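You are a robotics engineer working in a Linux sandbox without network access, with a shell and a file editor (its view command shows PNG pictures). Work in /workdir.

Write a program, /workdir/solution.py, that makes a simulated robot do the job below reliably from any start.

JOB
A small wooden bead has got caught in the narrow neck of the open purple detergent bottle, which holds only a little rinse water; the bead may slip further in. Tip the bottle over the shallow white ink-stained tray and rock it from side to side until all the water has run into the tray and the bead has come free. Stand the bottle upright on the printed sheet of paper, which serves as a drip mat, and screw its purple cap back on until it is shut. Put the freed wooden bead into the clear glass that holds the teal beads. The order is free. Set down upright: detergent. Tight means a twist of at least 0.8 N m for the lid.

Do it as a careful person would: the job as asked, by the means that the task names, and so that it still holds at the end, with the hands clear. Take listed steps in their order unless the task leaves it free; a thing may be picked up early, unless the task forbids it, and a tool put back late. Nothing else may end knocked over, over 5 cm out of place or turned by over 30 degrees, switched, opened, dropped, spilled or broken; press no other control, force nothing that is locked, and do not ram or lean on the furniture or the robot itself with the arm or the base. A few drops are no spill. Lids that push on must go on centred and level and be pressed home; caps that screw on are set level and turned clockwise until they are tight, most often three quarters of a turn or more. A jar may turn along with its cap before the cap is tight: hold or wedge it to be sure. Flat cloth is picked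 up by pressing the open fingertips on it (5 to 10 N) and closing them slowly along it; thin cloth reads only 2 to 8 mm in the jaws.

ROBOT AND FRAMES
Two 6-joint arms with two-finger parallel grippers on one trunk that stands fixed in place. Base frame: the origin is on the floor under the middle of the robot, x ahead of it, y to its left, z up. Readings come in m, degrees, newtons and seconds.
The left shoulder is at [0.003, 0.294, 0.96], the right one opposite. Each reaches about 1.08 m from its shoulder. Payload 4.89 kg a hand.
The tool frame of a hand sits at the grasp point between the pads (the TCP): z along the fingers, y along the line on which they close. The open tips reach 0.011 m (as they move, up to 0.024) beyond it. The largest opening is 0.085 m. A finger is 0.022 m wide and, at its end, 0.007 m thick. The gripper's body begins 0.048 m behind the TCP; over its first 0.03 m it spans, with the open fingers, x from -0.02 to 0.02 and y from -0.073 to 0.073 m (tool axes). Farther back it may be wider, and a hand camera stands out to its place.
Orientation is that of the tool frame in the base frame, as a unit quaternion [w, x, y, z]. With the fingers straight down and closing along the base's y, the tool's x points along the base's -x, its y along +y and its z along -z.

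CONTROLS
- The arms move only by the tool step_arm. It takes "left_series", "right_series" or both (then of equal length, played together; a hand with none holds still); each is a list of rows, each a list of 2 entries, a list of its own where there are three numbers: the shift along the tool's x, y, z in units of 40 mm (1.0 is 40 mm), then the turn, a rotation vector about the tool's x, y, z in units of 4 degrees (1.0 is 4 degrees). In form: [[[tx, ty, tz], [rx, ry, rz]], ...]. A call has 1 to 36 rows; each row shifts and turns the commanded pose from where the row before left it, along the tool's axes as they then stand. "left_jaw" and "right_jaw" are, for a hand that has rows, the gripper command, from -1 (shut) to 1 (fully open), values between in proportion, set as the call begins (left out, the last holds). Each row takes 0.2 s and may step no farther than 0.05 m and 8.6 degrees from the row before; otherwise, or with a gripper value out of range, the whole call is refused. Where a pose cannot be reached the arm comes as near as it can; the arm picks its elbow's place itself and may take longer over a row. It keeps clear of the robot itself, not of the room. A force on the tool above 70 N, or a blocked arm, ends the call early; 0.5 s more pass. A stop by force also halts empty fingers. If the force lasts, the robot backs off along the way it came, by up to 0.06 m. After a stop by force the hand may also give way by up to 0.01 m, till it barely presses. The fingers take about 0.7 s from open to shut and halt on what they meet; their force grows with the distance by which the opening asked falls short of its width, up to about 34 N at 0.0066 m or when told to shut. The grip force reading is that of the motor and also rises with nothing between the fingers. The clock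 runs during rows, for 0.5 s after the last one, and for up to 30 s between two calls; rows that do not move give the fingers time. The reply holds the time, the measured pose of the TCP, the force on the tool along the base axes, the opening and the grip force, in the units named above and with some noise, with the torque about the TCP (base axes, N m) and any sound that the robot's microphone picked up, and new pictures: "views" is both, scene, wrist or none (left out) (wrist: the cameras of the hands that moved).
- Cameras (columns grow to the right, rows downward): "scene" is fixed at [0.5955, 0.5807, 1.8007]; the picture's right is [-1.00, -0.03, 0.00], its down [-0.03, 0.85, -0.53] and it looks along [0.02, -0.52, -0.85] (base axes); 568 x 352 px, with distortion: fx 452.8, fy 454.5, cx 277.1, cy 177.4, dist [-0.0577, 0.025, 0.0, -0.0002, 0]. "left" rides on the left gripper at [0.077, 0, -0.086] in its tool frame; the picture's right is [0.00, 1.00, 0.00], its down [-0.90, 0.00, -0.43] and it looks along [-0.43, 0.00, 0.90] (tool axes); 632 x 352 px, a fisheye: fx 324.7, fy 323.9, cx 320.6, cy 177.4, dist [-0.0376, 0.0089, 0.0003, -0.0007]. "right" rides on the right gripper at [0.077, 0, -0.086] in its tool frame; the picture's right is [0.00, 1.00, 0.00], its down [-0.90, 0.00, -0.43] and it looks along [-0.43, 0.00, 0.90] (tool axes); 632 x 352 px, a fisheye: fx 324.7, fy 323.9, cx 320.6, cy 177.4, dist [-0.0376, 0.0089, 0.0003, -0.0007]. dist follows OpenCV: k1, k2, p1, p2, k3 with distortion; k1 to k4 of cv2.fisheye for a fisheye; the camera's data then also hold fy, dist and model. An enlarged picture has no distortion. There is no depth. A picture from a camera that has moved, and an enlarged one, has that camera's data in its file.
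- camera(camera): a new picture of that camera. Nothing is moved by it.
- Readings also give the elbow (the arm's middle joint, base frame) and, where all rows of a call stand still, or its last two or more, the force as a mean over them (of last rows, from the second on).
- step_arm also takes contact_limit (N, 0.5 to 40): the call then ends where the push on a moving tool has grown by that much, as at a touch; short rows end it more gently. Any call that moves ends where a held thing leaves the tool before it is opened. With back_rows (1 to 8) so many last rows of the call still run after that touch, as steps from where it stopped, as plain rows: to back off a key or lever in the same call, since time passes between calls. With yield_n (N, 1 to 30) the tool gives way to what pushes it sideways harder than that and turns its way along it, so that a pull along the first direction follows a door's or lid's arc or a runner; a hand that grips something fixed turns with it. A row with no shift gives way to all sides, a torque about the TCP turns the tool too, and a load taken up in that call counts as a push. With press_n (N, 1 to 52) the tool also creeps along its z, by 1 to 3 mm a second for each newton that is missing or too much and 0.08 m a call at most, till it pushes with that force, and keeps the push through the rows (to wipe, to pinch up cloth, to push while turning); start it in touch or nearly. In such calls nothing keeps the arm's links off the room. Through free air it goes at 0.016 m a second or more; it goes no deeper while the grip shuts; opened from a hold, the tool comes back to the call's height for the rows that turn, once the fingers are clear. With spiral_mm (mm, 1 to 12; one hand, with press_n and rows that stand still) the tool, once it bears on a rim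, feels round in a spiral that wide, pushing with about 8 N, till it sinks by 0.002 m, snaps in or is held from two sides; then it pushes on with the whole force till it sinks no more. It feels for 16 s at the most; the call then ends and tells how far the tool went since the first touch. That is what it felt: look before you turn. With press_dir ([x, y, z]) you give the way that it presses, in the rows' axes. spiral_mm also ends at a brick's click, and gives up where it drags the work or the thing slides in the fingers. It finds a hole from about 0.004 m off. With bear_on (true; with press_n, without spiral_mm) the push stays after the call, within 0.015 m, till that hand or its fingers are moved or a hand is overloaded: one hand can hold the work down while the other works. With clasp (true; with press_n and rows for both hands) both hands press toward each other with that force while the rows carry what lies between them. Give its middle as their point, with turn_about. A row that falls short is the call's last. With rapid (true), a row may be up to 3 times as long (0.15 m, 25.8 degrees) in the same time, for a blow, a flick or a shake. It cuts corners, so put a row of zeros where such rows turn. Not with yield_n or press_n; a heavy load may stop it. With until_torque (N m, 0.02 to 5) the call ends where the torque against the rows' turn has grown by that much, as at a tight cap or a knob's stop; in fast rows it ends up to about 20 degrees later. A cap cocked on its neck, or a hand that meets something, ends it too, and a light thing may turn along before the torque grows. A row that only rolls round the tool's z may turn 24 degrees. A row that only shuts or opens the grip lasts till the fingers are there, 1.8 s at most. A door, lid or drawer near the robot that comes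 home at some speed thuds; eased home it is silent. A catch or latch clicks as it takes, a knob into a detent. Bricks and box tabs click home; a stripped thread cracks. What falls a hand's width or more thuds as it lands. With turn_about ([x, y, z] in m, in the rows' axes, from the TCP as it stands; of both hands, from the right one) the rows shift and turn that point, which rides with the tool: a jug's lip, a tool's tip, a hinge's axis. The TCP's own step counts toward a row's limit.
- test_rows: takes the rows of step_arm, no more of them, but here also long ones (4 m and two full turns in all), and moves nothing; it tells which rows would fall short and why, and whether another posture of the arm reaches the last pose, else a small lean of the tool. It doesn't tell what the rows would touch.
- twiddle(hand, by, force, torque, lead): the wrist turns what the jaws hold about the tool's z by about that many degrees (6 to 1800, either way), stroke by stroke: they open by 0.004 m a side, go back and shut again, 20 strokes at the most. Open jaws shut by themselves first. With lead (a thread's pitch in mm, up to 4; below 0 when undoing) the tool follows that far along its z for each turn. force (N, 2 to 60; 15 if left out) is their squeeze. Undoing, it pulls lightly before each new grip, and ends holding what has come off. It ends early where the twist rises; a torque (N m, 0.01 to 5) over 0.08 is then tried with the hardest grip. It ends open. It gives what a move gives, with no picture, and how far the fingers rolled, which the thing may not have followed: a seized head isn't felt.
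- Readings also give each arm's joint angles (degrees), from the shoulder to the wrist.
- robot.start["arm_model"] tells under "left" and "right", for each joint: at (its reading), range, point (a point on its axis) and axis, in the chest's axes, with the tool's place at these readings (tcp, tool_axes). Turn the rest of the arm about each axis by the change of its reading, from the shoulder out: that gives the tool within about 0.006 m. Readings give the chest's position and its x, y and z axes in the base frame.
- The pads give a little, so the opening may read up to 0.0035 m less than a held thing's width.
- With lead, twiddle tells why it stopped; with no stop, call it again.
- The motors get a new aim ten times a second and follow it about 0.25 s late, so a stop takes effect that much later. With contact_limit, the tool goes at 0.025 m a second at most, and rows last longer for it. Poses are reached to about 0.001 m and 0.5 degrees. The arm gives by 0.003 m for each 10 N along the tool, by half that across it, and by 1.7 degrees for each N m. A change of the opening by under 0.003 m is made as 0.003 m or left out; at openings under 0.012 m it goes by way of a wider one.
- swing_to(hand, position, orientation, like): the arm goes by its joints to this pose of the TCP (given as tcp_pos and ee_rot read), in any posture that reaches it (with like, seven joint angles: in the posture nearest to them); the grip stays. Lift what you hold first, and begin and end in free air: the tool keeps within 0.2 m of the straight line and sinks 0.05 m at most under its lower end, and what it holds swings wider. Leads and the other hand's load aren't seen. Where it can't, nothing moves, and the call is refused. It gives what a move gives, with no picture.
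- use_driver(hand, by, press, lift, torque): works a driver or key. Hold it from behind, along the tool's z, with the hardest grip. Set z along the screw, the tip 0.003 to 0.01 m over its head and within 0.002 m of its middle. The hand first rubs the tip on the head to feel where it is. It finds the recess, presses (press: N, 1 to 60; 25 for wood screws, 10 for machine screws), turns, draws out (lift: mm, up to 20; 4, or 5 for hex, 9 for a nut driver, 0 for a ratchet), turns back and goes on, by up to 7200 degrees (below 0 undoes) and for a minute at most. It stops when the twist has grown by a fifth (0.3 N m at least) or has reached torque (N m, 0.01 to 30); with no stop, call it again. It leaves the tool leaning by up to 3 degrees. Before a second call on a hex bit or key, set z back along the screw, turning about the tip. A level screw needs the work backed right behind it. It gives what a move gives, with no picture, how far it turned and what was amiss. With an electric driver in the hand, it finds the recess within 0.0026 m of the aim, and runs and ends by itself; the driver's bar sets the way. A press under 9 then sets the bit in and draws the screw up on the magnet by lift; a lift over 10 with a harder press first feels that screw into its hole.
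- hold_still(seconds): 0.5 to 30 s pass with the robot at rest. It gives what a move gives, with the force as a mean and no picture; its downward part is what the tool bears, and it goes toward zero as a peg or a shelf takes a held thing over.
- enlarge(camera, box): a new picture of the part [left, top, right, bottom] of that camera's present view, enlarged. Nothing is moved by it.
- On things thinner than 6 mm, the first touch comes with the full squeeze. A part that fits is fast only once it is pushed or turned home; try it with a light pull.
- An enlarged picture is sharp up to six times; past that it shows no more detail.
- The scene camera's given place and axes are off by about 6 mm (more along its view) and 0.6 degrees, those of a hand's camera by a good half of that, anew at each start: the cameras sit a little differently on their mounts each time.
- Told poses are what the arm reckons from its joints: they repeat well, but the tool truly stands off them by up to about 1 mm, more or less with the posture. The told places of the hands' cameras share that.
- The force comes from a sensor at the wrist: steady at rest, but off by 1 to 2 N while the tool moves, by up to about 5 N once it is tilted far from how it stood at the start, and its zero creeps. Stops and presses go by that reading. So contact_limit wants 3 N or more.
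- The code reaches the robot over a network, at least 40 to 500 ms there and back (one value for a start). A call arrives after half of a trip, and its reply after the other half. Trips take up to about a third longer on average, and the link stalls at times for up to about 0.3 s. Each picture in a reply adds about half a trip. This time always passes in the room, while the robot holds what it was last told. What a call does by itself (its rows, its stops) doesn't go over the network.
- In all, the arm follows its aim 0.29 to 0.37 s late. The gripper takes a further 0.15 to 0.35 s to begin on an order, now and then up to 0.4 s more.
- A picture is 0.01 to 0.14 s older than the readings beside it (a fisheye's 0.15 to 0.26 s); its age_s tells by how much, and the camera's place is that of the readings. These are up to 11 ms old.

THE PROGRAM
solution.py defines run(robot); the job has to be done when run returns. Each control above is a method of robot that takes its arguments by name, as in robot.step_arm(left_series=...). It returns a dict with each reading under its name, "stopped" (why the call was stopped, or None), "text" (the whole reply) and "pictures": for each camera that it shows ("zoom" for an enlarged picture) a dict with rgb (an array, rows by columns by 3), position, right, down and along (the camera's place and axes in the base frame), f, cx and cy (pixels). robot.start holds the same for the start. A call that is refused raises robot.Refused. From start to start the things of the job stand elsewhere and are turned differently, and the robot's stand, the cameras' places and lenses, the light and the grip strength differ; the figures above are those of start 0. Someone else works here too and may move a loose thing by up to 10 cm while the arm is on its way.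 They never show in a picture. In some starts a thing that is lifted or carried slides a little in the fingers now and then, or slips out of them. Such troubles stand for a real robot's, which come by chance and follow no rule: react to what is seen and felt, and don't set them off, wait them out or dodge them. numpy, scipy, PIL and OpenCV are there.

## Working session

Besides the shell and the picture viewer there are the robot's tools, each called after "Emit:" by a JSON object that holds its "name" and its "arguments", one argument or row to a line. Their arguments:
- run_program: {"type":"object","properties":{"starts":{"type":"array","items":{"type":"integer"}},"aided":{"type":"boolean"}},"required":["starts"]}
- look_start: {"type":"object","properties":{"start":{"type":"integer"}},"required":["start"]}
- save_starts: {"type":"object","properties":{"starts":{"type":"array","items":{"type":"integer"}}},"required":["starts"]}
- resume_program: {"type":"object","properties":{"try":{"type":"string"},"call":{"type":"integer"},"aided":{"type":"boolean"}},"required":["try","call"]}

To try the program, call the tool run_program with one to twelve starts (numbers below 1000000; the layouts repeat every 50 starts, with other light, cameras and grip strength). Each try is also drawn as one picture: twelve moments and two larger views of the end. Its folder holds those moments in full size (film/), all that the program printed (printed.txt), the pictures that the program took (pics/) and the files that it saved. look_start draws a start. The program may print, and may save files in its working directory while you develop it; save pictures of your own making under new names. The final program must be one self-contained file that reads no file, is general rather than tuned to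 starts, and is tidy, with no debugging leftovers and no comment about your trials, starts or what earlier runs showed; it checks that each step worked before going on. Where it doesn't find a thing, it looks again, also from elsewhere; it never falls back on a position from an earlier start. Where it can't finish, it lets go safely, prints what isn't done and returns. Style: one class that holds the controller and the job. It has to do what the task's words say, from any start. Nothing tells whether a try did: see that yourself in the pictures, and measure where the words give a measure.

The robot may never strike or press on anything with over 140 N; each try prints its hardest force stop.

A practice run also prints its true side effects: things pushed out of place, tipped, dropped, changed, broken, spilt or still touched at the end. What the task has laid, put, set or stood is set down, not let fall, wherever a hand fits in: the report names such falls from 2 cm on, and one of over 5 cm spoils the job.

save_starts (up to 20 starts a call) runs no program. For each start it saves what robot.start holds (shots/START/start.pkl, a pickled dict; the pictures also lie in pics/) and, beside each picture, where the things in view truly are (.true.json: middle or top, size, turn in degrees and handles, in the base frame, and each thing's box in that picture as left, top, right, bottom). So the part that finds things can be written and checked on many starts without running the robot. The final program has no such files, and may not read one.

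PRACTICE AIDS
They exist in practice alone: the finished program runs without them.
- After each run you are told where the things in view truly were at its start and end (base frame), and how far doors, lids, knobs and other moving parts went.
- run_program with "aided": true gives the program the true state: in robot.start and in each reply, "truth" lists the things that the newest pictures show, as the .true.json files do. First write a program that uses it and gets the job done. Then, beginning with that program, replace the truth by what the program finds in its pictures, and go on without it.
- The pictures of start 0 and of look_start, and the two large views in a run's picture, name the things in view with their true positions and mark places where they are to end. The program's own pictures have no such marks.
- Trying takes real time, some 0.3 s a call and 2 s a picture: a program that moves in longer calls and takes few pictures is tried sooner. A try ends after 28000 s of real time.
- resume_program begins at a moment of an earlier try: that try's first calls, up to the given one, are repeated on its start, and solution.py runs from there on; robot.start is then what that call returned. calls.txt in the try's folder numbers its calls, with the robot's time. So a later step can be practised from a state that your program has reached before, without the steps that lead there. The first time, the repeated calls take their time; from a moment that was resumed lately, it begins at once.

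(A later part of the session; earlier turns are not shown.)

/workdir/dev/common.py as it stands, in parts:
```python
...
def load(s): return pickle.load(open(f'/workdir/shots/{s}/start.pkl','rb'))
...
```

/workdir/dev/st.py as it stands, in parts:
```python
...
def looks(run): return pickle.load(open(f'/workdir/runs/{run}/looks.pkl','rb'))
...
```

Emit:
{"name": "run_program", "arguments": {
  "starts": [157,72,166,167,168,169,170,171,172,173,174,175],
  "aided": true
}}

```text
start 157: the program ran to its end; ended at 907 s after 382 calls; force stops 0; side effects: none; picture: runs/051_start157/film.png
truly, at the start (base frame, m): laundry detergent middle [0.882, -0.009, 0.881], turned 45.0 degrees; mixing tray middle [0.754, 0.378, 0.748], turned -8.0 degrees; paper sheet middle [1.047, -0.177, 0.74], its own corners [[0.87, -0.187, 0.74], [1.012, -0.35, 0.74], [1.223, -0.167, 0.74], [1.081, -0.004, 0.74]], 100% lying open; wooden bead middle [0.875, -0.016, 0.99], turned -45.0 degrees; bead jar middle [0.549, 0.309, 0.786], turned -26.0 degrees
truly, at the end (base frame, m): laundry detergent middle [1.045, -0.176, 0.882], turned -139.0 degrees; mixing tray middle [0.757, 0.378, 0.748], turned -8.0 degrees; paper sheet middle [1.047, -0.176, 0.74], its own corners [[0.871, -0.184, 0.74], [1.011, -0.349, 0.74], [1.223, -0.167, 0.74], [1.083, -0.003, 0.74]], 100% lying open; wooden bead middle [0.547, 0.314, 0.766], turned 36.0 degrees; bead jar middle [0.549, 0.309, 0.786], turned -26.0 degrees
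Trouble in putting the bead into the glass: could not pick up the bead.
Trouble in putting the bead into the glass: could not pick up the bead.

start 72: the program ran to its end; ended at 389 s after 141 calls; force stops 0; side effects: none; picture: runs/051_start72/film.png
truly, at the start (base frame, m): laundry detergent middle [0.835, 0.17, 0.881], turned -146.0 degrees; mixing tray middle [0.559, 0.165, 0.748], turned -18.0 degrees; paper sheet middle [1.047, -0.177, 0.74], its own corners [[0.87, -0.187, 0.74], [1.012, -0.35, 0.74], [1.223, -0.167, 0.74], [1.081, -0.004, 0.74]], 100% lying open; wooden bead middle [0.843, 0.176, 0.99], turned 124.0 degrees; bead jar middle [0.566, 0.482, 0.786], turned 8.0 degrees
truly, at the end (base frame, m): laundry detergent middle [1.027, -0.19, 0.882], turned -134.0 degrees; mixing tray middle [0.559, 0.165, 0.748], turned -18.0 degrees; paper sheet middle [1.046, -0.178, 0.74], its own corners [[0.87, -0.192, 0.74], [1.015, -0.352, 0.74], [1.221, -0.164, 0.74], [1.076, -0.004, 0.74]], 100% lying open; wooden bead middle [0.568, 0.473, 0.766], turned 36.0 degrees; bead jar middle [0.566, 0.482, 0.786], turned 8.0 degrees

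start 166: the program ran to its end; ended at 428 s after 177 calls; force stops 0; side effects: none; picture: runs/051_start166/film.png
truly, at the start (base frame, m): laundry detergent middle [0.804, -0.118, 0.881], turned 110.0 degrees; mixing tray middle [0.728, 0.14, 0.748], turned 127.0 degrees; paper sheet middle [1.011, -0.212, 0.74], its own corners [[0.835, -0.222, 0.74], [0.977, -0.385, 0.74], [1.187, -0.202, 0.74], [1.046, -0.039, 0.74]], 100% lying open; wooden bead middle [0.807, -0.127, 0.99], turned 20.0 degrees; bead jar middle [0.646, 0.333, 0.786], turned 20.0 degrees
truly, at the end (base frame, m): laundry detergent middle [1.018, -0.218, 0.882], turned -142.0 degrees; mixing tray middle [0.746, 0.13, 0.748], turned 127.0 degrees; paper sheet middle [1.011, -0.212, 0.74], its own corners [[0.835, -0.221, 0.74], [0.976, -0.385, 0.74], [1.187, -0.203, 0.74], [1.046, -0.039, 0.74]], 100% lying open; wooden bead middle [0.639, 0.327, 0.766], turned 92.0 degrees; bead jar middle [0.646, 0.333, 0.786], turned 20.0 degrees
truly, parts that move: paper suitcase lid turns from 0 (shut) to 100 (open) degrees: -0 at the start, -0 to -0 on the way, -0 at the end

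start 167: the program ran to its end; ended at 351 s after 133 calls; force stops 0; side effects: none; picture: runs/051_start167/film.png
truly, at the start (base frame, m): laundry detergent middle [0.854, -0.116, 0.881], turned -134.0 degrees; mixing tray middle [0.665, 0.367, 0.748], turned -100.0 degrees; paper sheet middle [1.011, -0.212, 0.74], its own corners [[0.835, -0.222, 0.74], [0.977, -0.385, 0.74], [1.187, -0.202, 0.74], [1.046, -0.039, 0.74]], 100% lying open; wooden bead middle [0.861, -0.108, 0.99], turned 136.0 degrees; bead jar middle [0.463, 0.411, 0.786], turned 127.0 degrees
truly, at the end (base frame, m): laundry detergent middle [1.012, -0.216, 0.882], turned -139.0 degrees; mixing tray middle [0.665, 0.367, 0.748], turned -100.0 degrees; paper sheet middle [1.013, -0.211, 0.74], its own corners [[0.836, -0.221, 0.74], [0.978, -0.384, 0.74], [1.189, -0.201, 0.74], [1.047, -0.038, 0.74]], 100% lying open; wooden bead middle [0.46, 0.405, 0.766], turned -162.0 degrees; bead jar middle [0.463, 0.411, 0.786], turned 127.0 degrees

start 168: the program ran to its end; ended at 486 s after 188 calls; force stops 0; side effects: none; picture: runs/051_start168/film.png
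truly, at the start (base frame, m): laundry detergent middle [0.931, 0.069, 0.881], turned -126.0 degrees; mixing tray middle [0.581, 0.11, 0.748], turned -165.0 degrees; paper sheet middle [1.011, -0.212, 0.74], its own corners [[0.835, -0.222, 0.74], [0.977, -0.385, 0.74], [1.187, -0.202, 0.74], [1.046, -0.039, 0.74]], 100% lying open; wooden bead middle [0.936, 0.077, 0.99], turned 144.0 degrees; bead jar middle [0.473, 0.262, 0.786], turned 155.0 degrees
truly, at the end (base frame, m): laundry detergent middle [1.013, -0.207, 0.882], turned -136.0 degrees; mixing tray middle [0.564, 0.095, 0.748], turned -164.0 degrees; paper sheet middle [1.012, -0.212, 0.74], its own corners [[0.836, -0.222, 0.74], [0.977, -0.385, 0.74], [1.188, -0.202, 0.74], [1.046, -0.039, 0.74]], 100% lying open; wooden bead middle [0.476, 0.284, 0.767], turned -3.0 degrees; bead jar middle [0.473, 0.262, 0.786], turned 155.0 degrees

start 169: the program ran to its end; ended at 436 s after 157 calls; force stops 0; side effects: none; picture: runs/051_start169/film.png
truly, at the start (base frame, m): laundry detergent middle [0.969, 0.04, 0.881], turned 27.0 degrees; mixing tray middle [0.677, 0.222, 0.748], turned -63.0 degrees; paper sheet middle [1.011, -0.212, 0.74], its own corners [[0.835, -0.222, 0.74], [0.977, -0.385, 0.74], [1.187, -0.202, 0.74], [1.046, -0.039, 0.74]], 100% lying open; wooden bead middle [0.961, 0.036, 0.99], turned -63.0 degrees; bead jar middle [0.487, 0.292, 0.786], turned -25.0 degrees; lid middle [0.686, -0.021, 0.76], turned -45.0 degrees
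truly, at the end (base frame, m): laundry detergent middle [1.01, -0.216, 0.882], turned -140.0 degrees; mixing tray middle [0.677, 0.222, 0.748], turned -63.0 degrees; paper sheet middle [1.012, -0.212, 0.74], its own corners [[0.836, -0.222, 0.74], [0.978, -0.385, 0.74], [1.188, -0.201, 0.74], [1.046, -0.039, 0.74]], 100% lying open; wooden bead middle [0.491, 0.299, 0.767], turned -94.0 degrees; bead jar middle [0.487, 0.292, 0.786], turned -25.0 degrees

start 170: the program ran to its end; ended at 454 s after 169 calls; force stops 0; side effects: none; picture: runs/051_start170/film.png
truly, at the start (base frame, m): laundry detergent middle [0.913, 0.105, 0.881], turned 87.0 degrees; mixing tray middle [0.566, 0.117, 0.748], turned -128.0 degrees; paper sheet middle [1.011, -0.212, 0.74], its own corners [[0.835, -0.222, 0.74], [0.977, -0.385, 0.74], [1.187, -0.202, 0.74], [1.046, -0.039, 0.74]], 100% lying open; wooden bead middle [0.912, 0.095, 0.99], turned -3.0 degrees; bead jar middle [0.611, 0.355, 0.786], turned 77.0 degrees
truly, at the end (base frame, m): laundry detergent middle [1.005, -0.219, 0.882], turned -141.0 degrees; mixing tray middle [0.566, 0.115, 0.748], turned -129.0 degrees; paper sheet middle [1.015, -0.211, 0.74], its own corners [[0.839, -0.221, 0.74], [0.98, -0.384, 0.74], [1.191, -0.201, 0.74], [1.05, -0.038, 0.74]], 100% lying open; wooden bead middle [0.611, 0.366, 0.768], turned -98.0 degrees; bead jar middle [0.611, 0.355, 0.786], turned 77.0 degrees

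start 171: the program ran to its end; ended at 426 s after 157 calls; force stops 0; side effects: none; picture: runs/051_start171/film.png
truly, at the start (base frame, m): laundry detergent middle [0.827, -0.081, 0.881], turned -97.0 degrees; mixing tray middle [0.836, 0.187, 0.748], turned -71.0 degrees; paper sheet middle [1.011, -0.212, 0.74], its own corners [[0.835, -0.222, 0.74], [0.977, -0.385, 0.74], [1.187, -0.202, 0.74], [1.046, -0.039, 0.74]], 100% lying open; wooden bead middle [0.828, -0.071, 0.99], turned 173.0 degrees; bead jar middle [0.583, 0.378, 0.786], turned -27.0 degrees
truly, at the end (base frame, m): laundry detergent middle [1.01, -0.217, 0.882], turned -140.0 degrees; mixing tray middle [0.836, 0.187, 0.748], turned -71.0 degrees; paper sheet middle [1.013, -0.212, 0.74], its own corners [[0.837, -0.222, 0.74], [0.978, -0.385, 0.74], [1.189, -0.202, 0.74], [1.047, -0.039, 0.74]], 100% lying open; wooden bead middle [0.582, 0.371, 0.766], turned 161.0 degrees; bead jar middle [0.583, 0.378, 0.786], turned -27.0 degrees

start 172: the program ran to its end; ended at 349 s after 134 calls; force stops 0; side effects: none; picture: runs/051_start172/film.png
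truly, at the start (base frame, m): laundry detergent middle [0.835, 0.17, 0.881], turned -146.0 degrees; mixing tray middle [0.559, 0.165, 0.748], turned -18.0 degrees; paper sheet middle [1.047, -0.177, 0.74], its own corners [[0.87, -0.187, 0.74], [1.012, -0.35, 0.74], [1.223, -0.167, 0.74], [1.081, -0.004, 0.74]], 100% lying open; wooden bead middle [0.843, 0.176, 0.99], turned 124.0 degrees; bead jar middle [0.566, 0.482, 0.786], turned 8.0 degrees
truly, at the end (base frame, m): laundry detergent middle [1.052, -0.175, 0.882], turned -138.0 degrees; mixing tray middle [0.559, 0.165, 0.748], turned -18.0 degrees; paper sheet middle [1.048, -0.176, 0.74], its own corners [[0.872, -0.184, 0.74], [1.012, -0.349, 0.74], [1.224, -0.167, 0.74], [1.084, -0.003, 0.74]], 100% lying open; wooden bead middle [0.565, 0.497, 0.767], turned 77.0 degrees; bead jar middle [0.566, 0.482, 0.786], turned 8.0 degrees

start 173: the program ran to its end; ended at 461 s after 174 calls; force stops 0; side effects: none; picture: runs/051_start173/film.png
truly, at the start (base frame, m): laundry detergent middle [0.981, 0.027, 0.881], turned 49.0 degrees; mixing tray middle [0.718, 0.281, 0.748], turned 111.0 degrees; paper sheet middle [1.047, -0.247, 0.74], its own corners [[0.87, -0.258, 0.74], [1.012, -0.421, 0.74], [1.223, -0.237, 0.74], [1.081, -0.074, 0.74]], 100% lying open; wooden bead middle [0.975, 0.019, 0.99], turned -42.0 degrees; bead jar middle [0.544, 0.359, 0.786], turned -163.0 degrees
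truly, at the end (base frame, m): laundry detergent middle [1.035, -0.253, 0.882], turned -137.0 degrees; mixing tray middle [0.718, 0.281, 0.748], turned 111.0 degrees; paper sheet middle [1.046, -0.247, 0.74], its own corners [[0.87, -0.257, 0.74], [1.011, -0.42, 0.74], [1.222, -0.238, 0.74], [1.081, -0.074, 0.74]], 100% lying open; wooden bead middle [0.533, 0.368, 0.766], turned -102.0 degrees; bead jar middle [0.545, 0.359, 0.786], turned -163.0 degrees; cassette tape middle [0.332, 0.573, 0.765], turned -33.0 degrees

start 174: the program ran to its end; ended at 384 s after 152 calls; force stops 0; side effects: none; picture: runs/051_start174/film.png
truly, at the start (base frame, m): laundry detergent middle [0.969, 0.059, 0.881], turned -58.0 degrees; mixing tray middle [0.749, 0.194, 0.748], turned 79.0 degrees; paper sheet middle [1.011, -0.212, 0.74], its own corners [[0.835, -0.222, 0.74], [0.977, -0.385, 0.74], [1.187, -0.202, 0.74], [1.046, -0.039, 0.74]], 100% lying open; wooden bead middle [0.964, 0.067, 0.99], turned -148.0 degrees; bead jar middle [0.491, 0.443, 0.786], turned 165.0 degrees
truly, at the end (base frame, m): laundry detergent middle [1.012, -0.21, 0.882], turned -140.0 degrees; mixing tray middle [0.749, 0.194, 0.748], turned 79.0 degrees; paper sheet middle [1.013, -0.211, 0.74], its own corners [[0.837, -0.221, 0.74], [0.978, -0.384, 0.74], [1.19, -0.202, 0.74], [1.049, -0.039, 0.74]], 100% lying open; wooden bead middle [0.479, 0.449, 0.766], turned -157.0 degrees; bead jar middle [0.491, 0.443, 0.786], turned 165.0 degrees

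start 175: the program ran to its end; ended at 612 s after 217 calls; force stops 0; side effects: detergent/cap on the floor; picture: runs/051_start175/film.png
truly, at the start (base frame, m): laundry detergent middle [0.916, 0.016, 0.881], turned 26.0 degrees; mixing tray middle [0.499, 0.317, 0.748], turned -139.0 degrees; paper sheet middle [1.011, -0.212, 0.74], its own corners [[0.835, -0.222, 0.74], [0.977, -0.385, 0.74], [1.187, -0.202, 0.74], [1.046, -0.039, 0.74]], 100% lying open; wooden bead middle [0.907, 0.012, 0.99], turned -65.0 degrees; bead jar middle [0.576, 0.484, 0.786], turned 168.0 degrees
truly, at the end (base frame, m): laundry detergent middle [0.696, 0.278, 0.881], turned -130.0 degrees; mixing tray middle [0.499, 0.317, 0.748], turned -139.0 degrees; paper sheet middle [1.011, -0.212, 0.74], its own corners [[0.835, -0.222, 0.74], [0.977, -0.385, 0.74], [1.187, -0.202, 0.74], [1.046, -0.039, 0.74]], 100% lying open; bead jar middle [0.576, 0.484, 0.786], turned 168.0 degrees
truly, parts that move: sewing machine hand wheel turns from 0 (shut) to 360 (open) degrees: 0 at the start, 0 to 0 on the way, 0 at the end; sewing machine bobbin winder catch slides from 0 (shut) to 12 (open) mm: 0 at the start, 0 to 0 on the way, 0 at the end; sewing machine stitch dial turns from 0 (shut) to 240 (open) degrees: 80 at the start, 80 to 80 on the way, 80 at the end
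Trouble in screwing the cap on: the cap did not go on the neck.
Trouble in screwing the cap on: the left arm was stopped (stopped in row 27 (left hand): the held thing left the tool; the commanded pose is now the measured one).
Trouble in screwing the cap on: the cap is nowhere to be seen.
Trouble in screwing the cap on: the cap is nowhere to be seen.
Trouble in screwing the cap on: the cap is nowhere to be seen.
Not done: screwing the cap on; standing the bottle on the paper; putting the bead into the glass; taking the hands away.
```

```bash
cd /workdir; cat runs/051_start175/dev.txt | cut -c1-220 | tail -90
```

```text
[36 92s] GRIP right bottle  [-1. -7.  5.]
[40 108s] GRIP right bottle  [-2. -7.  5.]
[43 114s] GRIP right bottle  [-5. -6.  5.]
[46 121s] GRIP right bottle  [-9. -1.  5.]
[49 125s] GRIP right bottle  [-11.  -1.   6.]
[53 138s] GRIP right bottle  [-11.   1.   5.]
[56 143s] GRIP right bottle  [-11.   0.   3.]
[59 149s] GRIP right bottle  [-12.  -1.   2.]
[64 179s] MOVED bottle right [-5. -5. -1.] tilt 4 empty_bottle/pour/tip
[65 179s] GRIP right bottle  [-7. -6.  5.]
[67 184s] GRIP right bottle  [-4. -7.  5.]
[86 230s] MOVED cap left [-7. -0. 20.] tilt 0 cap_bottle/carry_cap
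[99 256s] GRIP left cap  [-3.  1. 12.]
[102 276s] TEXT cap_bottle/seat_cap ['stopped in row 10 (left hand): it sank and bears again, or is held from two sides; the commanded pose is now the measured one']
[105 279s] GRIP left cap  [-1.  1. 13.]
[111 305s] GRIP left cap  [-12.   3. -12.]
[117 332s] GRIP left cap  [-10.   3. -10.]
[121 358s] clear_hands
[141 421s] TEXT cap_bottle/carry_cap ['stopped in row 27 (left hand): the held thing left the tool; the commanded pose is now the measured one']
[142 423s] TEXT cap_bottle/carry_cap ['heard: thud']
[142 423s] clear_hands
[148 436s] MISS cap 0
[150 438s] MISS cap 0.0
[152 443s] MISS cap 0
[154 447s] MISS cap 0
[156 451s] MISS cap 0
[158 456s] MISS cap 0
[160 460s] MISS cap 0
[162 464s] MISS cap 0
[164 469s] MISS cap 0
[166 473s] MISS cap 0
[166 473s] clear_hands
[170 482s] MISS cap 0
[172 485s] MISS cap 0.0
[174 490s] MISS cap 0
[176 493s] MISS cap 0
[178 499s] MISS cap 0
[180 504s] MISS cap 0
[182 509s] MISS cap 0
[184 512s] MISS cap 0.0
[186 518s] MISS cap 0
[189 530s] MISS cap 0
[189 530s] clear_hands
[193 541s] MISS cap 0
[196 551s] MISS cap 0
[199 564s] MISS cap 0
[201 568s] MISS cap 0
[203 572s] MISS cap 0
[206 581s] MISS cap 0
[208 587s] MISS cap 0
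[210 590s] MISS cap 0
[212 598s] MISS cap 0
[214 601s] MISS cap 0.1
[214 601s] clear_hands
```

```bash
cd /workdir; cat runs/051_start157/dev.txt | cut -c1-200 | sed -n '/move_bead/,$p' | head -150
```

```text
(no output)
```

```bash
cd /workdir; cat runs/051_start157/dev.txt | cut -c1-200 | tail -80; cat src/z_dev.py; cat dev/tr.py
```

```text
[63 176s] MOVED bottle right [-6.  6. -1.] tilt 1 empty_bottle/pour/tip
[111 319s] tight True -100 1.12 0.2478 spirals 1
[144 399s] pinch False [-58. -35.] over 18.0 w 0.0 pitch 70
[157 424s] pinch False [-57. -35.] over 18.0 w 0.0 pitch 70
[170 450s] pinch False [-57. -36.] over 18.2 w 0.0 pitch 70
[183 477s] pinch False [-57. -36.] over 18.3 w 0.0 pitch 70
[196 501s] pinch False [-57. -36.] over 18.3 w 0.0 pitch 70
[209 525s] pinch False [-57. -37.] over 18.0 w 0.0 pitch 70
[222 550s] pinch False [-57. -36.] over 17.9 w 0.0 pitch 70
[235 577s] pinch False [-57. -36.] over 18.3 w 0.0 pitch 70
[236 579s] clear_hands
[252 624s] pinch False [-60. -38.] over 17.9 w 0.0 pitch 70
[266 656s] pinch False [-58. -35.] over 18.2 w 0.0 pitch 70
[279 680s] pinch False [-58. -35.] over 17.9 w 0.0 pitch 70
[292 705s] pinch False [-57. -35.] over 17.0 w 0.0 pitch 70
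[305 730s] pinch False [-57. -36.] over 18.2 w 0.0 pitch 70
[318 756s] pinch False [-57. -36.] over 17.8 w 0.0 pitch 70
[331 780s] pinch False [-58. -35.] over 17.6 w 0.0 pitch 70
[344 807s] pinch False [-57. -36.] over 18.2 w 0.0 pitch 70
[345 809s] clear_hands
[361 858s] pinch False [-60. -37.] over 19.1 w 0.0 pitch 90
[371 881s] pinch True [-38. -22.] over 4.4 w 0.0188 pitch 90
[380 901s] clear_hands


# ---- development only: logs estimates against the truth (aided runs) and keeps pictures
class Dev(Job):
    NAMES = {'laundry detergent': 'bottle', 'mixing tray': 'tray', 'paper sheet': 'paper', 'wooden bead': 'bead',
             'bead jar': 'glass', 'lid': 'cap'}
    count = 0

    def __init__(self, robot):
        super().__init__(robot)
        self.true, self.seen, self.log, self.lines, self.trace = {}, {}, [], [], []

    def say(self, *a):
        self.lines.append(' '.join(map(str, (f'[{self.count} {self.now["t"]:.0f}s]', *a))))

    def call(self, control, **arguments):
        import inspect
        self.count += 1
        reply = super().call(control, **arguments)
        where = '/'.join(f.function for f in inspect.stack(0)[1:9][::-1] if f.function not in ('run', 'call', 'play', 'follow', 'move') and hasattr(Job, f.function))
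        self.trace.append({'count': self.count, 'where': where, 'args': {k: v for k, v in arguments.items() if 'series' not in k}, 'now': {k: v for k, v in reply.items() if k != 'pictures'}})
        extra = [l[:130] for l in reply.get('text', '').split('\n') if l and not l.startswith(('left_', 'right_', 'chest', 't:', 'taken', 'left joints', 'right joints', 'stops so far', 'the left tool went', 'the right tool went')) and 'of its own' not in l and 'grew by the' not in l and 'as much as was asked' not in l]
        if extra:
            self.say('TEXT', where[-40:], extra)
        for thing in reply.get('truth') or []:
            name = self.NAMES.get(thing['name'])
            if name:
                self.true[name] = thing
            if name in (None, 'bead') and not (name and self.held['left'] and self.held['left'][0] == 'bead'):
                continue
            hand = ([k for k, h in self.held.items() if h and h[0] == name] + [None])[0]
            p = place(np.linalg.inv(self.tool(hand)) @ shifted(*thing['centre'])) if hand else np.array(thing['centre'])
            old = self.seen.get(name)
            if not old or old[0] != hand or np.linalg.norm(p - old[1]) > 0.005:
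                if old and old[0] == hand and not (name == 'cap' and self.capped) and abs(self.now['left_moment'][2]) < 0.3:
                    self.say('MOVED', name, hand, ((p - old[1]) * 1000).round(), 'tilt', thing.get('tilt'), where[-40:])
                self.seen[name] = (hand, p)
        return reply

    def look(self, *hands):
        pictures = super().look(*hands)
        self.log.append({'count': self.count, 'true': dict(self.true), 'at': dict(self.at), 'held': dict(self.held), 'capped': self.capped, 'mounts': dict(self.mounts),
                         'shots': {h: {k: p[k] for k in ('rgb', 'position', 'right', 'down', 'along', 'f', 'fy', 'cx', 'cy', 'dist', 'model')} for h, p in zip(hands, pictures)},
                         'now': {k: v for k, v in self.now.items() if k not in ('pictures', 'truth')}})
        return pictures

    def error(self, name, pose):
        if name not in self.true or pose is None:
            return None
        middle = place(pose @ shifted(z={'bottle': 0.1415, 'cap': 0.02}.get(name, 0)))
        d = (middle - self.true[name]['centre']) * 1000
        if name in ('tray', 'glass', 'paper'):
            d[2] = 0
        return d

    def sighting(self, name, pictures, reach):
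        pose, score = super().sighting(name, pictures, reach)
        d = self.error(name, pose)
        off = None if d is None else np.linalg.norm(d)
        turn = wrapped(yaw_of(pose) - self.true[name]['yaw']) if name == 'bottle' and d is not None else 0
        self.log[-1].setdefault('sightings', []).append((name, reach, score, d, turn, pose))
        if reach > 0.001 and score > SEARCHES[name][2] and off is not None and (off > {'paper': 15, 'bead': 5}.get(name, 9) or abs(turn) > 6):
            self.say('OFF', name, d.round(), round(turn), round(score, 2))
        return pose, score

    def locate(self, name, pictures, reach=NEARBY):
        found = super().locate(name, pictures, reach)
        if not found:
            self.say('MISS', name, round(self.log[-1]['sightings'][-1][2], 2))
        return found

    def has_moved(self, name, pictures, *a):
        old = self.at[name]
        moved = super().has_moved(name, pictures, *a)
        if moved:
            self.say('has_moved', name, ((place(self.at[name]) - place(old)) * 1000).round())
        return moved

    def check_grip(self, hand, pictures, stands=False):
        seen = super().check_grip(hand, pictures, stands)
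        name = self.held[hand][0]
        d = self.error(name, self.held_pose(hand))
        self.log[-1].setdefault('grips', []).append((hand, name, d, self.held[hand][1]))
        if not seen or (d is not None and np.linalg.norm(d) > 7):
            self.say('GRIP', hand, name, '' if seen else 'kept', None if d is None else d.round())
        return seen

    def turn_cap(self):
        done = super().turn_cap()
        self.say('tight', done, round(self.joints('left')[5]), self.now['left_moment'][2], round(self.cap_height(), 4), 'spirals', sum('spiral_mm' in t['args'] for t in self.trace))
        return done

    def pinch_bead(self):
        holds = super().pinch_bead()
        self.say('pinch', holds, (1000 * place(np.linalg.inv(self.at['tray']) @ self.at['bead'])).round()[:2], 'over', round(1000 * self.over_foot(self.tool('left')), 1), 'w', self.opening('left'), 'pitch', round(np.degrees(np.arcsin(min(1, -self.tool('left')[2, 2])))))
        return holds

    def clear_hands(self):
        self.say('clear_hands')
        super().clear_hands()

    def run(self):
        import pickle
        try:
            super().run()
        except Exception as error:
            import traceback
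            print('CRASH', repr(error)[:80])
            self.say(traceback.format_exc())
        finally:
            pickle.dump(self.log, open('looks.pkl', 'wb'))
            pickle.dump(self.trace, open('trace.pkl', 'wb'))
            open('dev.txt', 'w').write('\n'.join(self.lines) + '\n')


def run(robot):
    Dev(robot).run()
import pickle,sys,numpy as np
np.set_printoptions(suppress=True,precision=2,linewidth=200)
def trace(run): return pickle.load(open(f'/workdir/runs/{run}/trace.pkl','rb'))
if __name__=='__main__':
    run,a,b,h=sys.argv[1],int(sys.argv[2]),int(sys.argv[3]),sys.argv[4]
    for t in trace(run):
        n=t['now']
        if a<=t['count']<=b and not t['where'].endswith('look'):
            b_=[x for x in n.get('truth') or [] if x['name']==(sys.argv[5] if len(sys.argv)>5 else 'laundry detergent')]
            print(t['count'],'%.0f'%n['t'],t['where'][-24:],np.round(n[h+'_tcp_pos'],3).tolist(),'F',np.array(n[h+'_force']),'M',np.array(n[h+'_moment']),'w',n[h+'_grip_width'],n[h+'_gripper_force'],(b_[0]['centre'],b_[0].get('tilt')) if b_ else '')
```

```bash
cd /workdir; sed -n 78,145p runs/051_start175/calls.txt | cut -c1-170; ls runs/051_start175/pics | tr '\n' ' '
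```

```text
78 209.9 s camera
79 211.8 s step_arm
80 213.7 s step_arm
81 213.8 s camera
82 216.1 s step_arm
83 218.6 s step_arm
84 220.9 s step_arm
85 222.2 s step_arm
86 229.5 s step_arm
87 234.2 s step_arm
88 239.2 s step_arm
89 240.9 s step_arm
90 246.6 s step_arm
91 246.6 s camera
92 246.8 s camera
93 250.8 s step_arm
94 253.3 s step_arm
95 256.0 s step_arm
96 256.1 s camera
97 256.3 s camera
98 257.6 s camera
99 257.8 s camera
100 261.1 s step_arm
101 262.2 s step_arm
102 276.0 s step_arm
103 278.9 s step_arm
104 279.0 s camera
105 279.1 s camera
106 281.6 s step_arm
107 282.7 s step_arm
108 302.0 s step_arm
109 304.9 s step_arm
110 304.9 s camera
111 305.1 s camera
112 308.9 s step_arm
113 312.0 s step_arm
114 329.3 s step_arm
115 331.8 s step_arm
116 331.9 s camera
117 332.0 s camera
118 335.0 s step_arm
119 337.9 s step_arm
120 355.2 s step_arm
121 357.6 s step_arm
122 365.3 s step_arm
123 371.1 s step_arm
124 374.1 s step_arm
125 376.8 s step_arm
126 379.2 s step_arm
127 381.9 s step_arm
128 388.4 s step_arm
129 394.1 s step_arm
130 399.3 s step_arm
131 399.4 s camera
132 401.0 s step_arm
133 401.1 s camera
134 403.0 s step_arm
135 404.9 s step_arm
136 405.0 s camera
137 407.4 s step_arm
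138 409.9 s step_arm
139 412.2 s step_arm
140 413.4 s step_arm
141 420.9 s step_arm
142 423.0 s hold_still
143 425.7 s step_arm
144 427.8 s step_arm
145 431.7 s step_arm
000_left.json 000_left.png 000_right.json 000_right.png 000_scene.json 000_scene.png 004_left.json 004_left.png 005_right.json 005_right.png 008_left.json 008_left.png 011_left.json 011_left.png 019_left.json 019_left.png 036_left.json 036_left.png 040_left.json 040_left.png 041_right.json 041_right.png 046_left.json 046_left.png 047_right.json 047_right.png 050_right.json 050_right.png 055_left.json 055_left.png 056_right.json 056_right.png 058_left.json 058_left.png 060_right.json 060_right.png 063_left.json 063_left.png 064_right.json 064_right.png 066_left.json 066_left.png 067_right.json 067_right.png 071_left.json 071_left.png 072_right.json 072_right.png 075_left.json 075_left.png 076_right.json 076_right.png 078_left.json 078_left.png 079_right.json 079_right.png 088_right.json 088_right.png 090_right.json 090_right.png 099_left.json 099_left.png 101_left.json 101_left.png 103_left.json 103_left.png 106_left.json 106_left.png 119_left.json 119_left.png 120_right.json 120_right.png 124_left.json 124_left.png 125_right.json 125_right.png 126_left.json 126_left.png 127_right.json 127_right.png 134_left.json 134_left.png 135_right.json 135_right.png 141_left.json 141_left.png 142_right.json 142_right.png 148_left.json 148_left.png 149_right.json 149_right.png 166_left.json 166_left.png 168_left.json 168_left.png 171_left.json 171_left.png 184_left.json 184_left.png 186_left.json 186_left.png 189_left.json 189_left.png 191_left.json 191_left.png 193_left.json 193_left.png 195_left.json 195_left.png 197_left.json 197_left.png 199_left.json 199_left.png 202_left.json 202_left.png 204_left.json 204_left.png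 208_left.json 208_left.png 210_left.json 210_left.png 212_left.json 212_left.png 214_left.json 214_left.png 217_left.json 217_left.png 219_left.json 219_left.png 221_left.json 221_left.png 223_left.json 223_left.png 225_left.json 225_left.png 229_left.json 229_left.png 233_left.json 233_left.png 236_left.json 236_left.png 240_left.json 240_left.png 242_left.json 242_left.png 244_left.json 244_left.png 247_left.json 247_left.png 249_left.json 249_left.png 251_left.json 251_left.png 254_left.json 254_left.png 256_left.json 256_left.png 
```

```bash
cd /workdir/dev; python3 tr.py 051_start175 79 145 left lid | cut -c1-220; python3 - <<'E'
import pickle,numpy as np
np.set_printoptions(suppress=True,precision=3,linewidth=200)
log=pickle.load(open('/workdir/runs/051_start175/looks.pkl','rb'))
for l in log:
    if 78<=l['count']<=140:
        print(l['count'], list(l['shots']), l['true'].get('cap'))
        for g in l.get('grips',[]): 
            if g[1]=='cap': print('   ',g[0],g[1],g[2], np.linalg.inv(g[3])[:3].ravel())
E
cat common.py | head -60
```

```text
79 212 e_cap/reach_for/set_jaws [0.666, 0.047, 0.95] F [ 1.2  0.8 -0.1] M [-0.11  0.16 -0.09] w 0.0851 0.1 ([0.686, -0.021, 0.76], 0)
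80 214 _cap/reach_for/go_to_any [0.684, -0.022, 0.857] F [ 0.8  1.  -0.6] M [-0.14  0.13  0.  ] w 0.0851 0.0 ([0.686, -0.021, 0.76], 0)
82 216 bottle/take_cap/close_on [0.685, -0.022, 0.795] F [ 0.3  0.3 -0.1] M [-0.05  0.06  0.  ] w 0.0851 0.1 ([0.686, -0.021, 0.76], 0)
83 219 bottle/take_cap/close_on [0.685, -0.022, 0.766] F [ 1.4  0.4 -0.2] M [-0.07  0.2   0.  ] w 0.0851 0.1 ([0.686, -0.021, 0.76], 0)
84 221 ke_cap/close_on/set_jaws [0.685, -0.022, 0.766] F [ 1.3  0.6 -0.1] M [-0.1   0.2   0.01] w 0.0569 34.4 ([0.686, -0.021, 0.76], 0)
85 222 cap_bottle/carry_cap [0.685, -0.022, 0.786] F [ 1.3  0.6 -0.3] M [-0.08  0.18 -0.01] w 0.0569 34.1 ([0.686, -0.021, 0.78], 0)
86 230 cap_bottle/carry_cap [0.605, 0.128, 0.786] F [ 0.4  1.  -0.1] M [-0.15  0.05 -0.02] w 0.0569 34.5 ([0.603, 0.137, 0.76], 0)
87 234 cap_bottle/carry_cap [0.604, 0.127, 1.074] F [-0.1  0.2 -0.3] M [-0.04 -0.02 -0.01] w 0.0569 33.8 ([0.602, 0.136, 1.048], 0)
88 239 ttle/bring_cap/go_to_any [0.689, 0.271, 1.074] F [0.1 1.  0.4] M [-0.14  0.01 -0.01] w 0.0569 34.4 ([0.681, 0.273, 1.048], 0)
89 241 andle/reach_for/set_jaws [0.689, 0.271, 1.074] F [0.3 0.9 0.4] M [-0.15  0.04 -0.01] w 0.0569 33.9 ([0.681, 0.273, 1.048], 0)
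90 247 ndle/reach_for/go_to_any [0.689, 0.271, 1.074] F [0.3 0.4 0.1] M [-0.06  0.04 -0.02] w 0.0569 33.5 ([0.681, 0.273, 1.048], 0)
93 251 cap/grip_handle/close_on [0.689, 0.271, 1.074] F [ 0.2  0.6 -0.6] M [-0.07  0.03 -0.01] w 0.0569 34.5 ([0.681, 0.273, 1.048], 0)
94 253 cap/grip_handle/close_on [0.689, 0.271, 1.074] F [ 0.5  0.5 -0.4] M [-0.08  0.07 -0.02] w 0.0569 34.6 ([0.681, 0.273, 1.048], 0)
95 256 handle/close_on/set_jaws [0.689, 0.271, 1.074] F [ 0.6  0.6 -0.7] M [-0.09  0.08 -0.01] w 0.0569 34.3 ([0.681, 0.273, 1.048], 0)
100 261 cap_bottle/seat_cap [0.706, 0.273, 1.069] F [-0.4 -0.2  7.9] M [0.19 0.18 0.01] w 0.0569 34.6 ([0.697, 0.275, 1.043], 0)
101 262 ttle/seat_cap/touch_down [0.706, 0.273, 1.069] F [0.7 0.  1.1] M [ 0.01  0.04 -0.02] w 0.0569 34.3 ([0.697, 0.275, 1.043], 0)
102 276 cap_bottle/seat_cap [0.704, 0.275, 1.036] F [ 0.  -0.4  0.3] M [-0.02  0.   -0.02] w 0.0569 34.1 ([0.696, 0.278, 1.01], 0)
103 279 le/seat_cap/lift_cap_off [0.705, 0.275, 1.081] F [ 0.9  0.6 -0.8] M [-0.1   0.15 -0.02] w 0.0569 34.3 ([0.696, 0.278, 1.055], 0)
106 282 cap_bottle/seat_cap [0.704, 0.273, 1.069] F [ 0.2 -0.3 10.3] M [0.22 0.24 0.03] w 0.0569 34.6 ([0.696, 0.276, 1.042], 1)
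107 283 ttle/seat_cap/touch_down [0.706, 0.273, 1.068] F [ 0.7  1.5 -0.7] M [-0.09  0.15 -0.01] w 0.0569 34.5 ([0.697, 0.276, 1.042], 1)
108 302 cap_bottle/seat_cap [0.703, 0.277, 1.036] F [ 4.5 -1.9  7.4] M [-0.15  0.04 -0.06] w 0.0569 34.5 ([0.694, 0.279, 1.01], 0)
109 305 le/seat_cap/lift_cap_off [0.702, 0.277, 1.076] F [ 0.8  1.  -0.2] M [-0.15  0.14 -0.02] w 0.0569 34.3 ([0.693, 0.279, 1.05], 0)
112 309 cap_bottle/seat_cap [0.715, 0.271, 1.091] F [0.9 0.4 0.1] M [-0.05  0.14 -0.01] w 0.0569 34.6 ([0.707, 0.273, 1.065], 1)
113 312 ttle/seat_cap/touch_down [0.716, 0.271, 1.069] F [1.1 0.2 1.1] M [-0.04  0.16  0.  ] w 0.0569 34.3 ([0.708, 0.273, 1.043], 1)
114 329 cap_bottle/seat_cap [0.712, 0.274, 1.069] F [-0.1 -1.9  7.9] M [-0.27  0.45  0.04] w 0.0569 34.3 ([0.703, 0.276, 1.043], 0)
115 332 le/seat_cap/lift_cap_off [0.711, 0.275, 1.103] F [0.9 0.1 0. ] M [-0.01  0.14 -0.01] w 0.0569 34.5 ([0.703, 0.277, 1.077], 1)
118 335 cap_bottle/seat_cap [0.713, 0.271, 1.089] F [ 0.7  0.1 -0.1] M [-0.02  0.11  0.  ] w 0.0569 34.6 ([0.705, 0.274, 1.062], 1)
119 338 ttle/seat_cap/touch_down [0.714, 0.271, 1.07] F [ 1.4 -0.4  0.7] M [0.05 0.23 0.  ] w 0.0569 34.5 ([0.706, 0.274, 1.043], 1)
120 355 cap_bottle/seat_cap [0.716, 0.277, 1.069] F [-1.   0.3  9.4] M [-0.11  0.52 -0.04] w 0.0569 34.3 ([0.708, 0.279, 1.043], 0)
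121 358 le/seat_cap/lift_cap_off [0.717, 0.276, 1.101] F [ 1.   0.3 -0.2] M [-0.05  0.15 -0.01] w 0.0569 34.2 ([0.709, 0.279, 1.076], 2)
122 365 ands/put_aside/go_to_any [0.814, -0.028, 0.836] F [0.7 0.6 0.1] M [-0.09  0.13 -0.01] w 0.0569 34.5 ([0.808, -0.022, 0.811], 5)
123 371 nds/put_aside/touch_down [0.814, -0.027, 0.788] F [1.4 0.  0.4] M [0.05 0.16 0.  ] w 0.0569 34.6 ([0.808, -0.021, 0.763], 5)
124 374 ut_aside/let_go/set_jaws [0.814, -0.026, 0.789] F [1.6 0.  0. ] M [ 0.    0.22 -0.01] w 0.0848 0.1 ([0.808, -0.022, 0.76], 0)
125 377 r_hands/put_aside/let_go [0.812, -0.025, 0.879] F [ 0.7  0.5 -0.4] M [-0.08  0.1  -0.02] w 0.0848 0.0 ([0.808, -0.022, 0.76], 0)
126 379 ar_hands/let_go/set_jaws [0.812, -0.025, 0.878] F [ 0.9  0.2 -0.4] M [-0.04  0.13 -0.02] w 0.0848 0.1 ([0.808, -0.022, 0.76], 0)
127 382 hands/clear_hands/let_go [0.812, -0.025, 0.878] F [ 0.9  0.4 -0.5] M [-0.06  0.14 -0.02] w 0.0848 0.0 ([0.808, -0.022, 0.76], 0)
128 388 ear_hands/park/go_to_any [0.42, 0.359, 1.15] F [1.6 0.4 0.3] M [-0.05  0.22  0.  ] w 0.0848 0.0 ([0.808, -0.022, 0.76], 0)
129 394 ear_hands/park/go_to_any [0.42, 0.359, 1.15] F [0.7 0.8 0. ] M [-0.11  0.1  -0.01] w 0.0848 0.1 
130 399 le/search/view/go_to_any [0.779, 0.053, 0.95] F [ 1.5  0.4 -0.2] M [-0.06  0.19 -0.09] w 0.0848 0.1 ([0.808, -0.022, 0.76], 0)
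132 401 ap/search/view/go_to_any [0.788, 0.046, 0.95] F [ 1.3  0.6 -0.1] M [-0.08  0.16 -0.08] w 0.0848 0.0 ([0.808, -0.022, 0.76], 0)
134 403 e_cap/reach_for/set_jaws [0.788, 0.046, 0.95] F [ 1.2  0.7 -0.1] M [-0.09  0.15 -0.09] w 0.0848 0.0 ([0.808, -0.022, 0.76], 0)
135 405 _cap/reach_for/go_to_any [0.807, -0.024, 0.856] F [ 0.5  1.2 -0.1] M [-0.18  0.09 -0.01] w 0.0848 0.1 ([0.808, -0.022, 0.76], 0)
137 407 bottle/take_cap/close_on [0.807, -0.024, 0.796] F [ 0.7 -0.1  0. ] M [0.   0.12 0.  ] w 0.0848 0.0 ([0.808, -0.022, 0.76], 0)
138 410 bottle/take_cap/close_on [0.807, -0.024, 0.766] F [1.  0.  0.5] M [-0.01  0.15  0.  ] w 0.0848 0.0 ([0.808, -0.022, 0.76], 0)
139 412 ke_cap/close_on/set_jaws [0.807, -0.024, 0.766] F [0.8 0.  0.5] M [-0.01  0.13  0.  ] w 0.0563 34.1 ([0.808, -0.022, 0.76], 0)
140 413 cap_bottle/carry_cap [0.806, -0.024, 0.786] F [ 0.9  0.3 -0.4] M [-0.06  0.13 -0.01] w 0.0563 34.3 ([0.807, -0.022, 0.78], 0)
141 421 cap_bottle/carry_cap [0.533, 0.152, 0.818] F [1.  0.  0.2] M [-0.02  0.14  0.  ] w 0.0196 2.1 
142 423 cap_bottle/carry_cap [0.533, 0.152, 0.818] F [0.8 0.3 0.1] M [-0.06  0.11 -0.01] w 0.0 25.3 
143 426 ar_hands/let_go/set_jaws [0.533, 0.152, 0.818] F [1.1 0.3 0.1] M [-0.06  0.16 -0.01] w 0.0848 0.0 
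144 428 hands/clear_hands/let_go [0.533, 0.152, 0.878] F [ 1.4  0.3 -0.1] M [-0.06  0.2  -0.02] w 0.0848 0.0 
145 432 ear_hands/park/go_to_any [0.42, 0.36, 1.15] F [1.5 0.6 0.3] M [-0.1   0.22 -0.02] w 0.0848 0.1 
78 ['left'] {'name': 'lid', 'centre': [0.686, -0.021, 0.76], 'size': [0.058, 0.058, 0.04], 'yaw': -45.0, 'tilt': 0, 'foot_top_z': [0.74, 0.78]}
81 ['left'] {'name': 'lid', 'centre': [0.686, -0.021, 0.76], 'size': [0.058, 0.058, 0.04], 'yaw': -45.0, 'tilt': 0, 'foot_top_z': [0.74, 0.78]}
92 ['left', 'right'] {'name': 'lid', 'centre': [0.681, 0.273, 1.048], 'size': [0.058, 0.058, 0.04], 'yaw': 62.0, 'tilt': 0, 'foot_top_z': [1.027, 1.068]}
97 ['left', 'right'] {'name': 'lid', 'centre': [0.681, 0.273, 1.048], 'size': [0.058, 0.058, 0.04], 'yaw': 62.0, 'tilt': 0, 'foot_top_z': [1.027, 1.068]}
99 ['left', 'right'] {'name': 'lid', 'centre': [0.681, 0.273, 1.048], 'size': [0.058, 0.058, 0.04], 'yaw': 62.0, 'tilt': 0, 'foot_top_z': [1.027, 1.068]}
    left cap [-2.716  1.262 12.268] [-0.501 -0.865  0.005 -0.012 -0.865  0.501  0.001 -0.    -0.004 -0.004 -1.     0.033]
105 ['left', 'right'] {'name': 'lid', 'centre': [0.696, 0.278, 1.055], 'size': [0.058, 0.058, 0.04], 'yaw': 62.0, 'tilt': 0, 'foot_top_z': [1.035, 1.075]}
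    left cap [-1.463  0.736 13.489] [-0.501 -0.865  0.01  -0.011 -0.865  0.501  0.003 -0.    -0.007 -0.007 -1.     0.033]
111 ['left', 'right'] {'name': 'lid', 'centre': [0.693, 0.279, 1.05], 'size': [0.058, 0.058, 0.04], 'yaw': 64.0, 'tilt': 0, 'foot_top_z': [1.03, 1.07]}
    left cap [-11.798   3.42  -12.447] [-0.501 -0.865  0.022 -0.022 -0.865  0.501 -0.001 -0.    -0.01  -0.019 -1.     0.058]
117 ['left', 'right'] {'name': 'lid', 'centre': [0.703, 0.277, 1.076], 'size': [0.058, 0.058, 0.04], 'yaw': 64.0, 'tilt': 1, 'foot_top_z': [1.056, 1.097]}
    left cap [ -9.848   3.114 -10.426] [-0.501 -0.865  0.027 -0.02  -0.865  0.501 -0.005  0.    -0.009 -0.026 -1.     0.057]
131 ['left'] {'name': 'lid', 'centre': [0.808, -0.022, 0.76], 'size': [0.058, 0.058, 0.04], 'yaw': 34.0, 'tilt': 0, 'foot_top_z': [0.74, 0.78]}
133 ['left'] {'name': 'lid', 'centre': [0.808, -0.022, 0.76], 'size': [0.058, 0.058, 0.04], 'yaw': 34.0, 'tilt': 0, 'foot_top_z': [0.74, 0.78]}
136 ['left'] {'name': 'lid', 'centre': [0.808, -0.022, 0.76], 'size': [0.058, 0.058, 0.04], 'yaw': 34.0, 'tilt': 0, 'foot_top_z': [0.74, 0.78]}
import pickle, json, numpy as np, cv2
def load(s): return pickle.load(open(f'/workdir/shots/{s}/start.pkl','rb'))
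def truth(s):
    T={}
    for c in ['left','right','scene']:
        for t in json.load(open(f'/workdir/shots/{s}/pics/000_{c}.true.json'))['things']:
            T.setdefault(t['name'],t)
    return T
def sheet(ims, cols, path):
    h=max(i.shape[0] for i in ims); w=max(i.shape[1] for i in ims)
    rows=(len(ims)+cols-1)//cols
    S=np.zeros((rows*h,cols*w,3),np.uint8)
    for k,i in enumerate(ims):
        S[k//cols*h:k//cols*h+i.shape[0],k%cols*w:k%cols*w+i.shape[1]]=i
    cv2.imwrite(path,S[...,::-1])
def project(p,P):
    P=np.asarray(P,float); d=P-np.asarray(p['position'])
    x=d@np.asarray(p['right']); y=d@np.asarray(p['down']); z=d@np.asarray(p['along'])
    k=p.get('dist'); m=p.get('model'); fy=p.get('fy',p['f'])
    if m=='fisheye':
        r=np.hypot(x,y)+1e-12; t=np.arctan2(r,z); t2=t*t
        s=t*(1+t2*(k[0]+t2*(k[1]+t2*(k[2]+t2*k[3]))))/r
        u,v=x*s,y*s
    else:
        z=np.where(z>1e-3,z,1e-3)
        u,v=x/z,y/z
        if m=='radial':
            r2=np.minimum(u*u+v*v,2); s=1+r2*(k[0]+r2*(k[1]+r2*k[4]))
            u,v=u*s+2*k[2]*u*v+k[3]*(r2+2*u*u),v*s+k[2]*(r2+2*v*v)+2*k[3]*u*v
    return np.stack([p['cx']+p['f']*u,p['cy']+fy*v],-1)
def ortho(p,z,x0,x1,y0,y1,res):
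    xs=np.arange(x1,x0,-res); ys=np.arange(y1,y0,-res)
    X,Y=np.meshgrid(xs,ys,indexing='ij')
    uv=project(p,np.stack([X,Y,np.full_like(X,z)],-1)).astype(np.float32)
    im=cv2.remap(p['rgb'],uv[...,0],uv[...,1],cv2.INTER_LINEAR)
    h,w=p['rgb'].shape[:2]
    ok=(uv[...,0]>=0)&(uv[...,0]<w-1)&(uv[...,1]>=0)&(uv[...,1]<h-1)
    return im,ok
import glob,os
def pic(path):
    p=json.load(open(path[:-4]+'.json')); p['rgb']=cv2.imread(path)[...,::-1].copy(); return p
def runpics(run,pat='*'): return sorted(glob.glob(f'/workdir/runs/{run}*/pics/{pat}.png'))
def show(files,cols=3,out='/workdir/view/a.png',scale=1):
    ims=[]
    for f in files:
        im=cv2.imread(f)[...,::-1].copy()
        if scale!=1: im=cv2.resize(im,None,fx=scale,fy=scale,interpolation=cv2.INTER_AREA if scale<1 else cv2.INTER_CUBIC)
        cv2.putText(im,os.path.basename(f)[:-4],(5,18),0,0.6,(255,255,0),1); ims.append(im)
    sheet(ims,cols,out)
def deskview(p,z,u0=-0.05,u1=1.25,v0=0.35,v1=1.2,res=0.0025):
    U,V=np.meshgrid(np.arange(u0,u1,res),np.arange(v1,v0,-res)); r=np.sqrt(.5)
    P=np.stack([(U+V)*r,(V-U)*r,np.full_like(U,z)],-1); uv=project(p,P).astype(np.float32)
    im=cv2.remap(p['rgb'],uv[...,0],uv[...,1],cv2.INTER_LINEAR)
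    return im
def shift(s): return np.array([*(np.array(truth(s%50)['paper sheet']['centre'][:2])-[1.011,-0.212]),0])
def inroom(p,s):
    p=dict(p); p['position']=np.array(p['position'])-shift(s); return p
```

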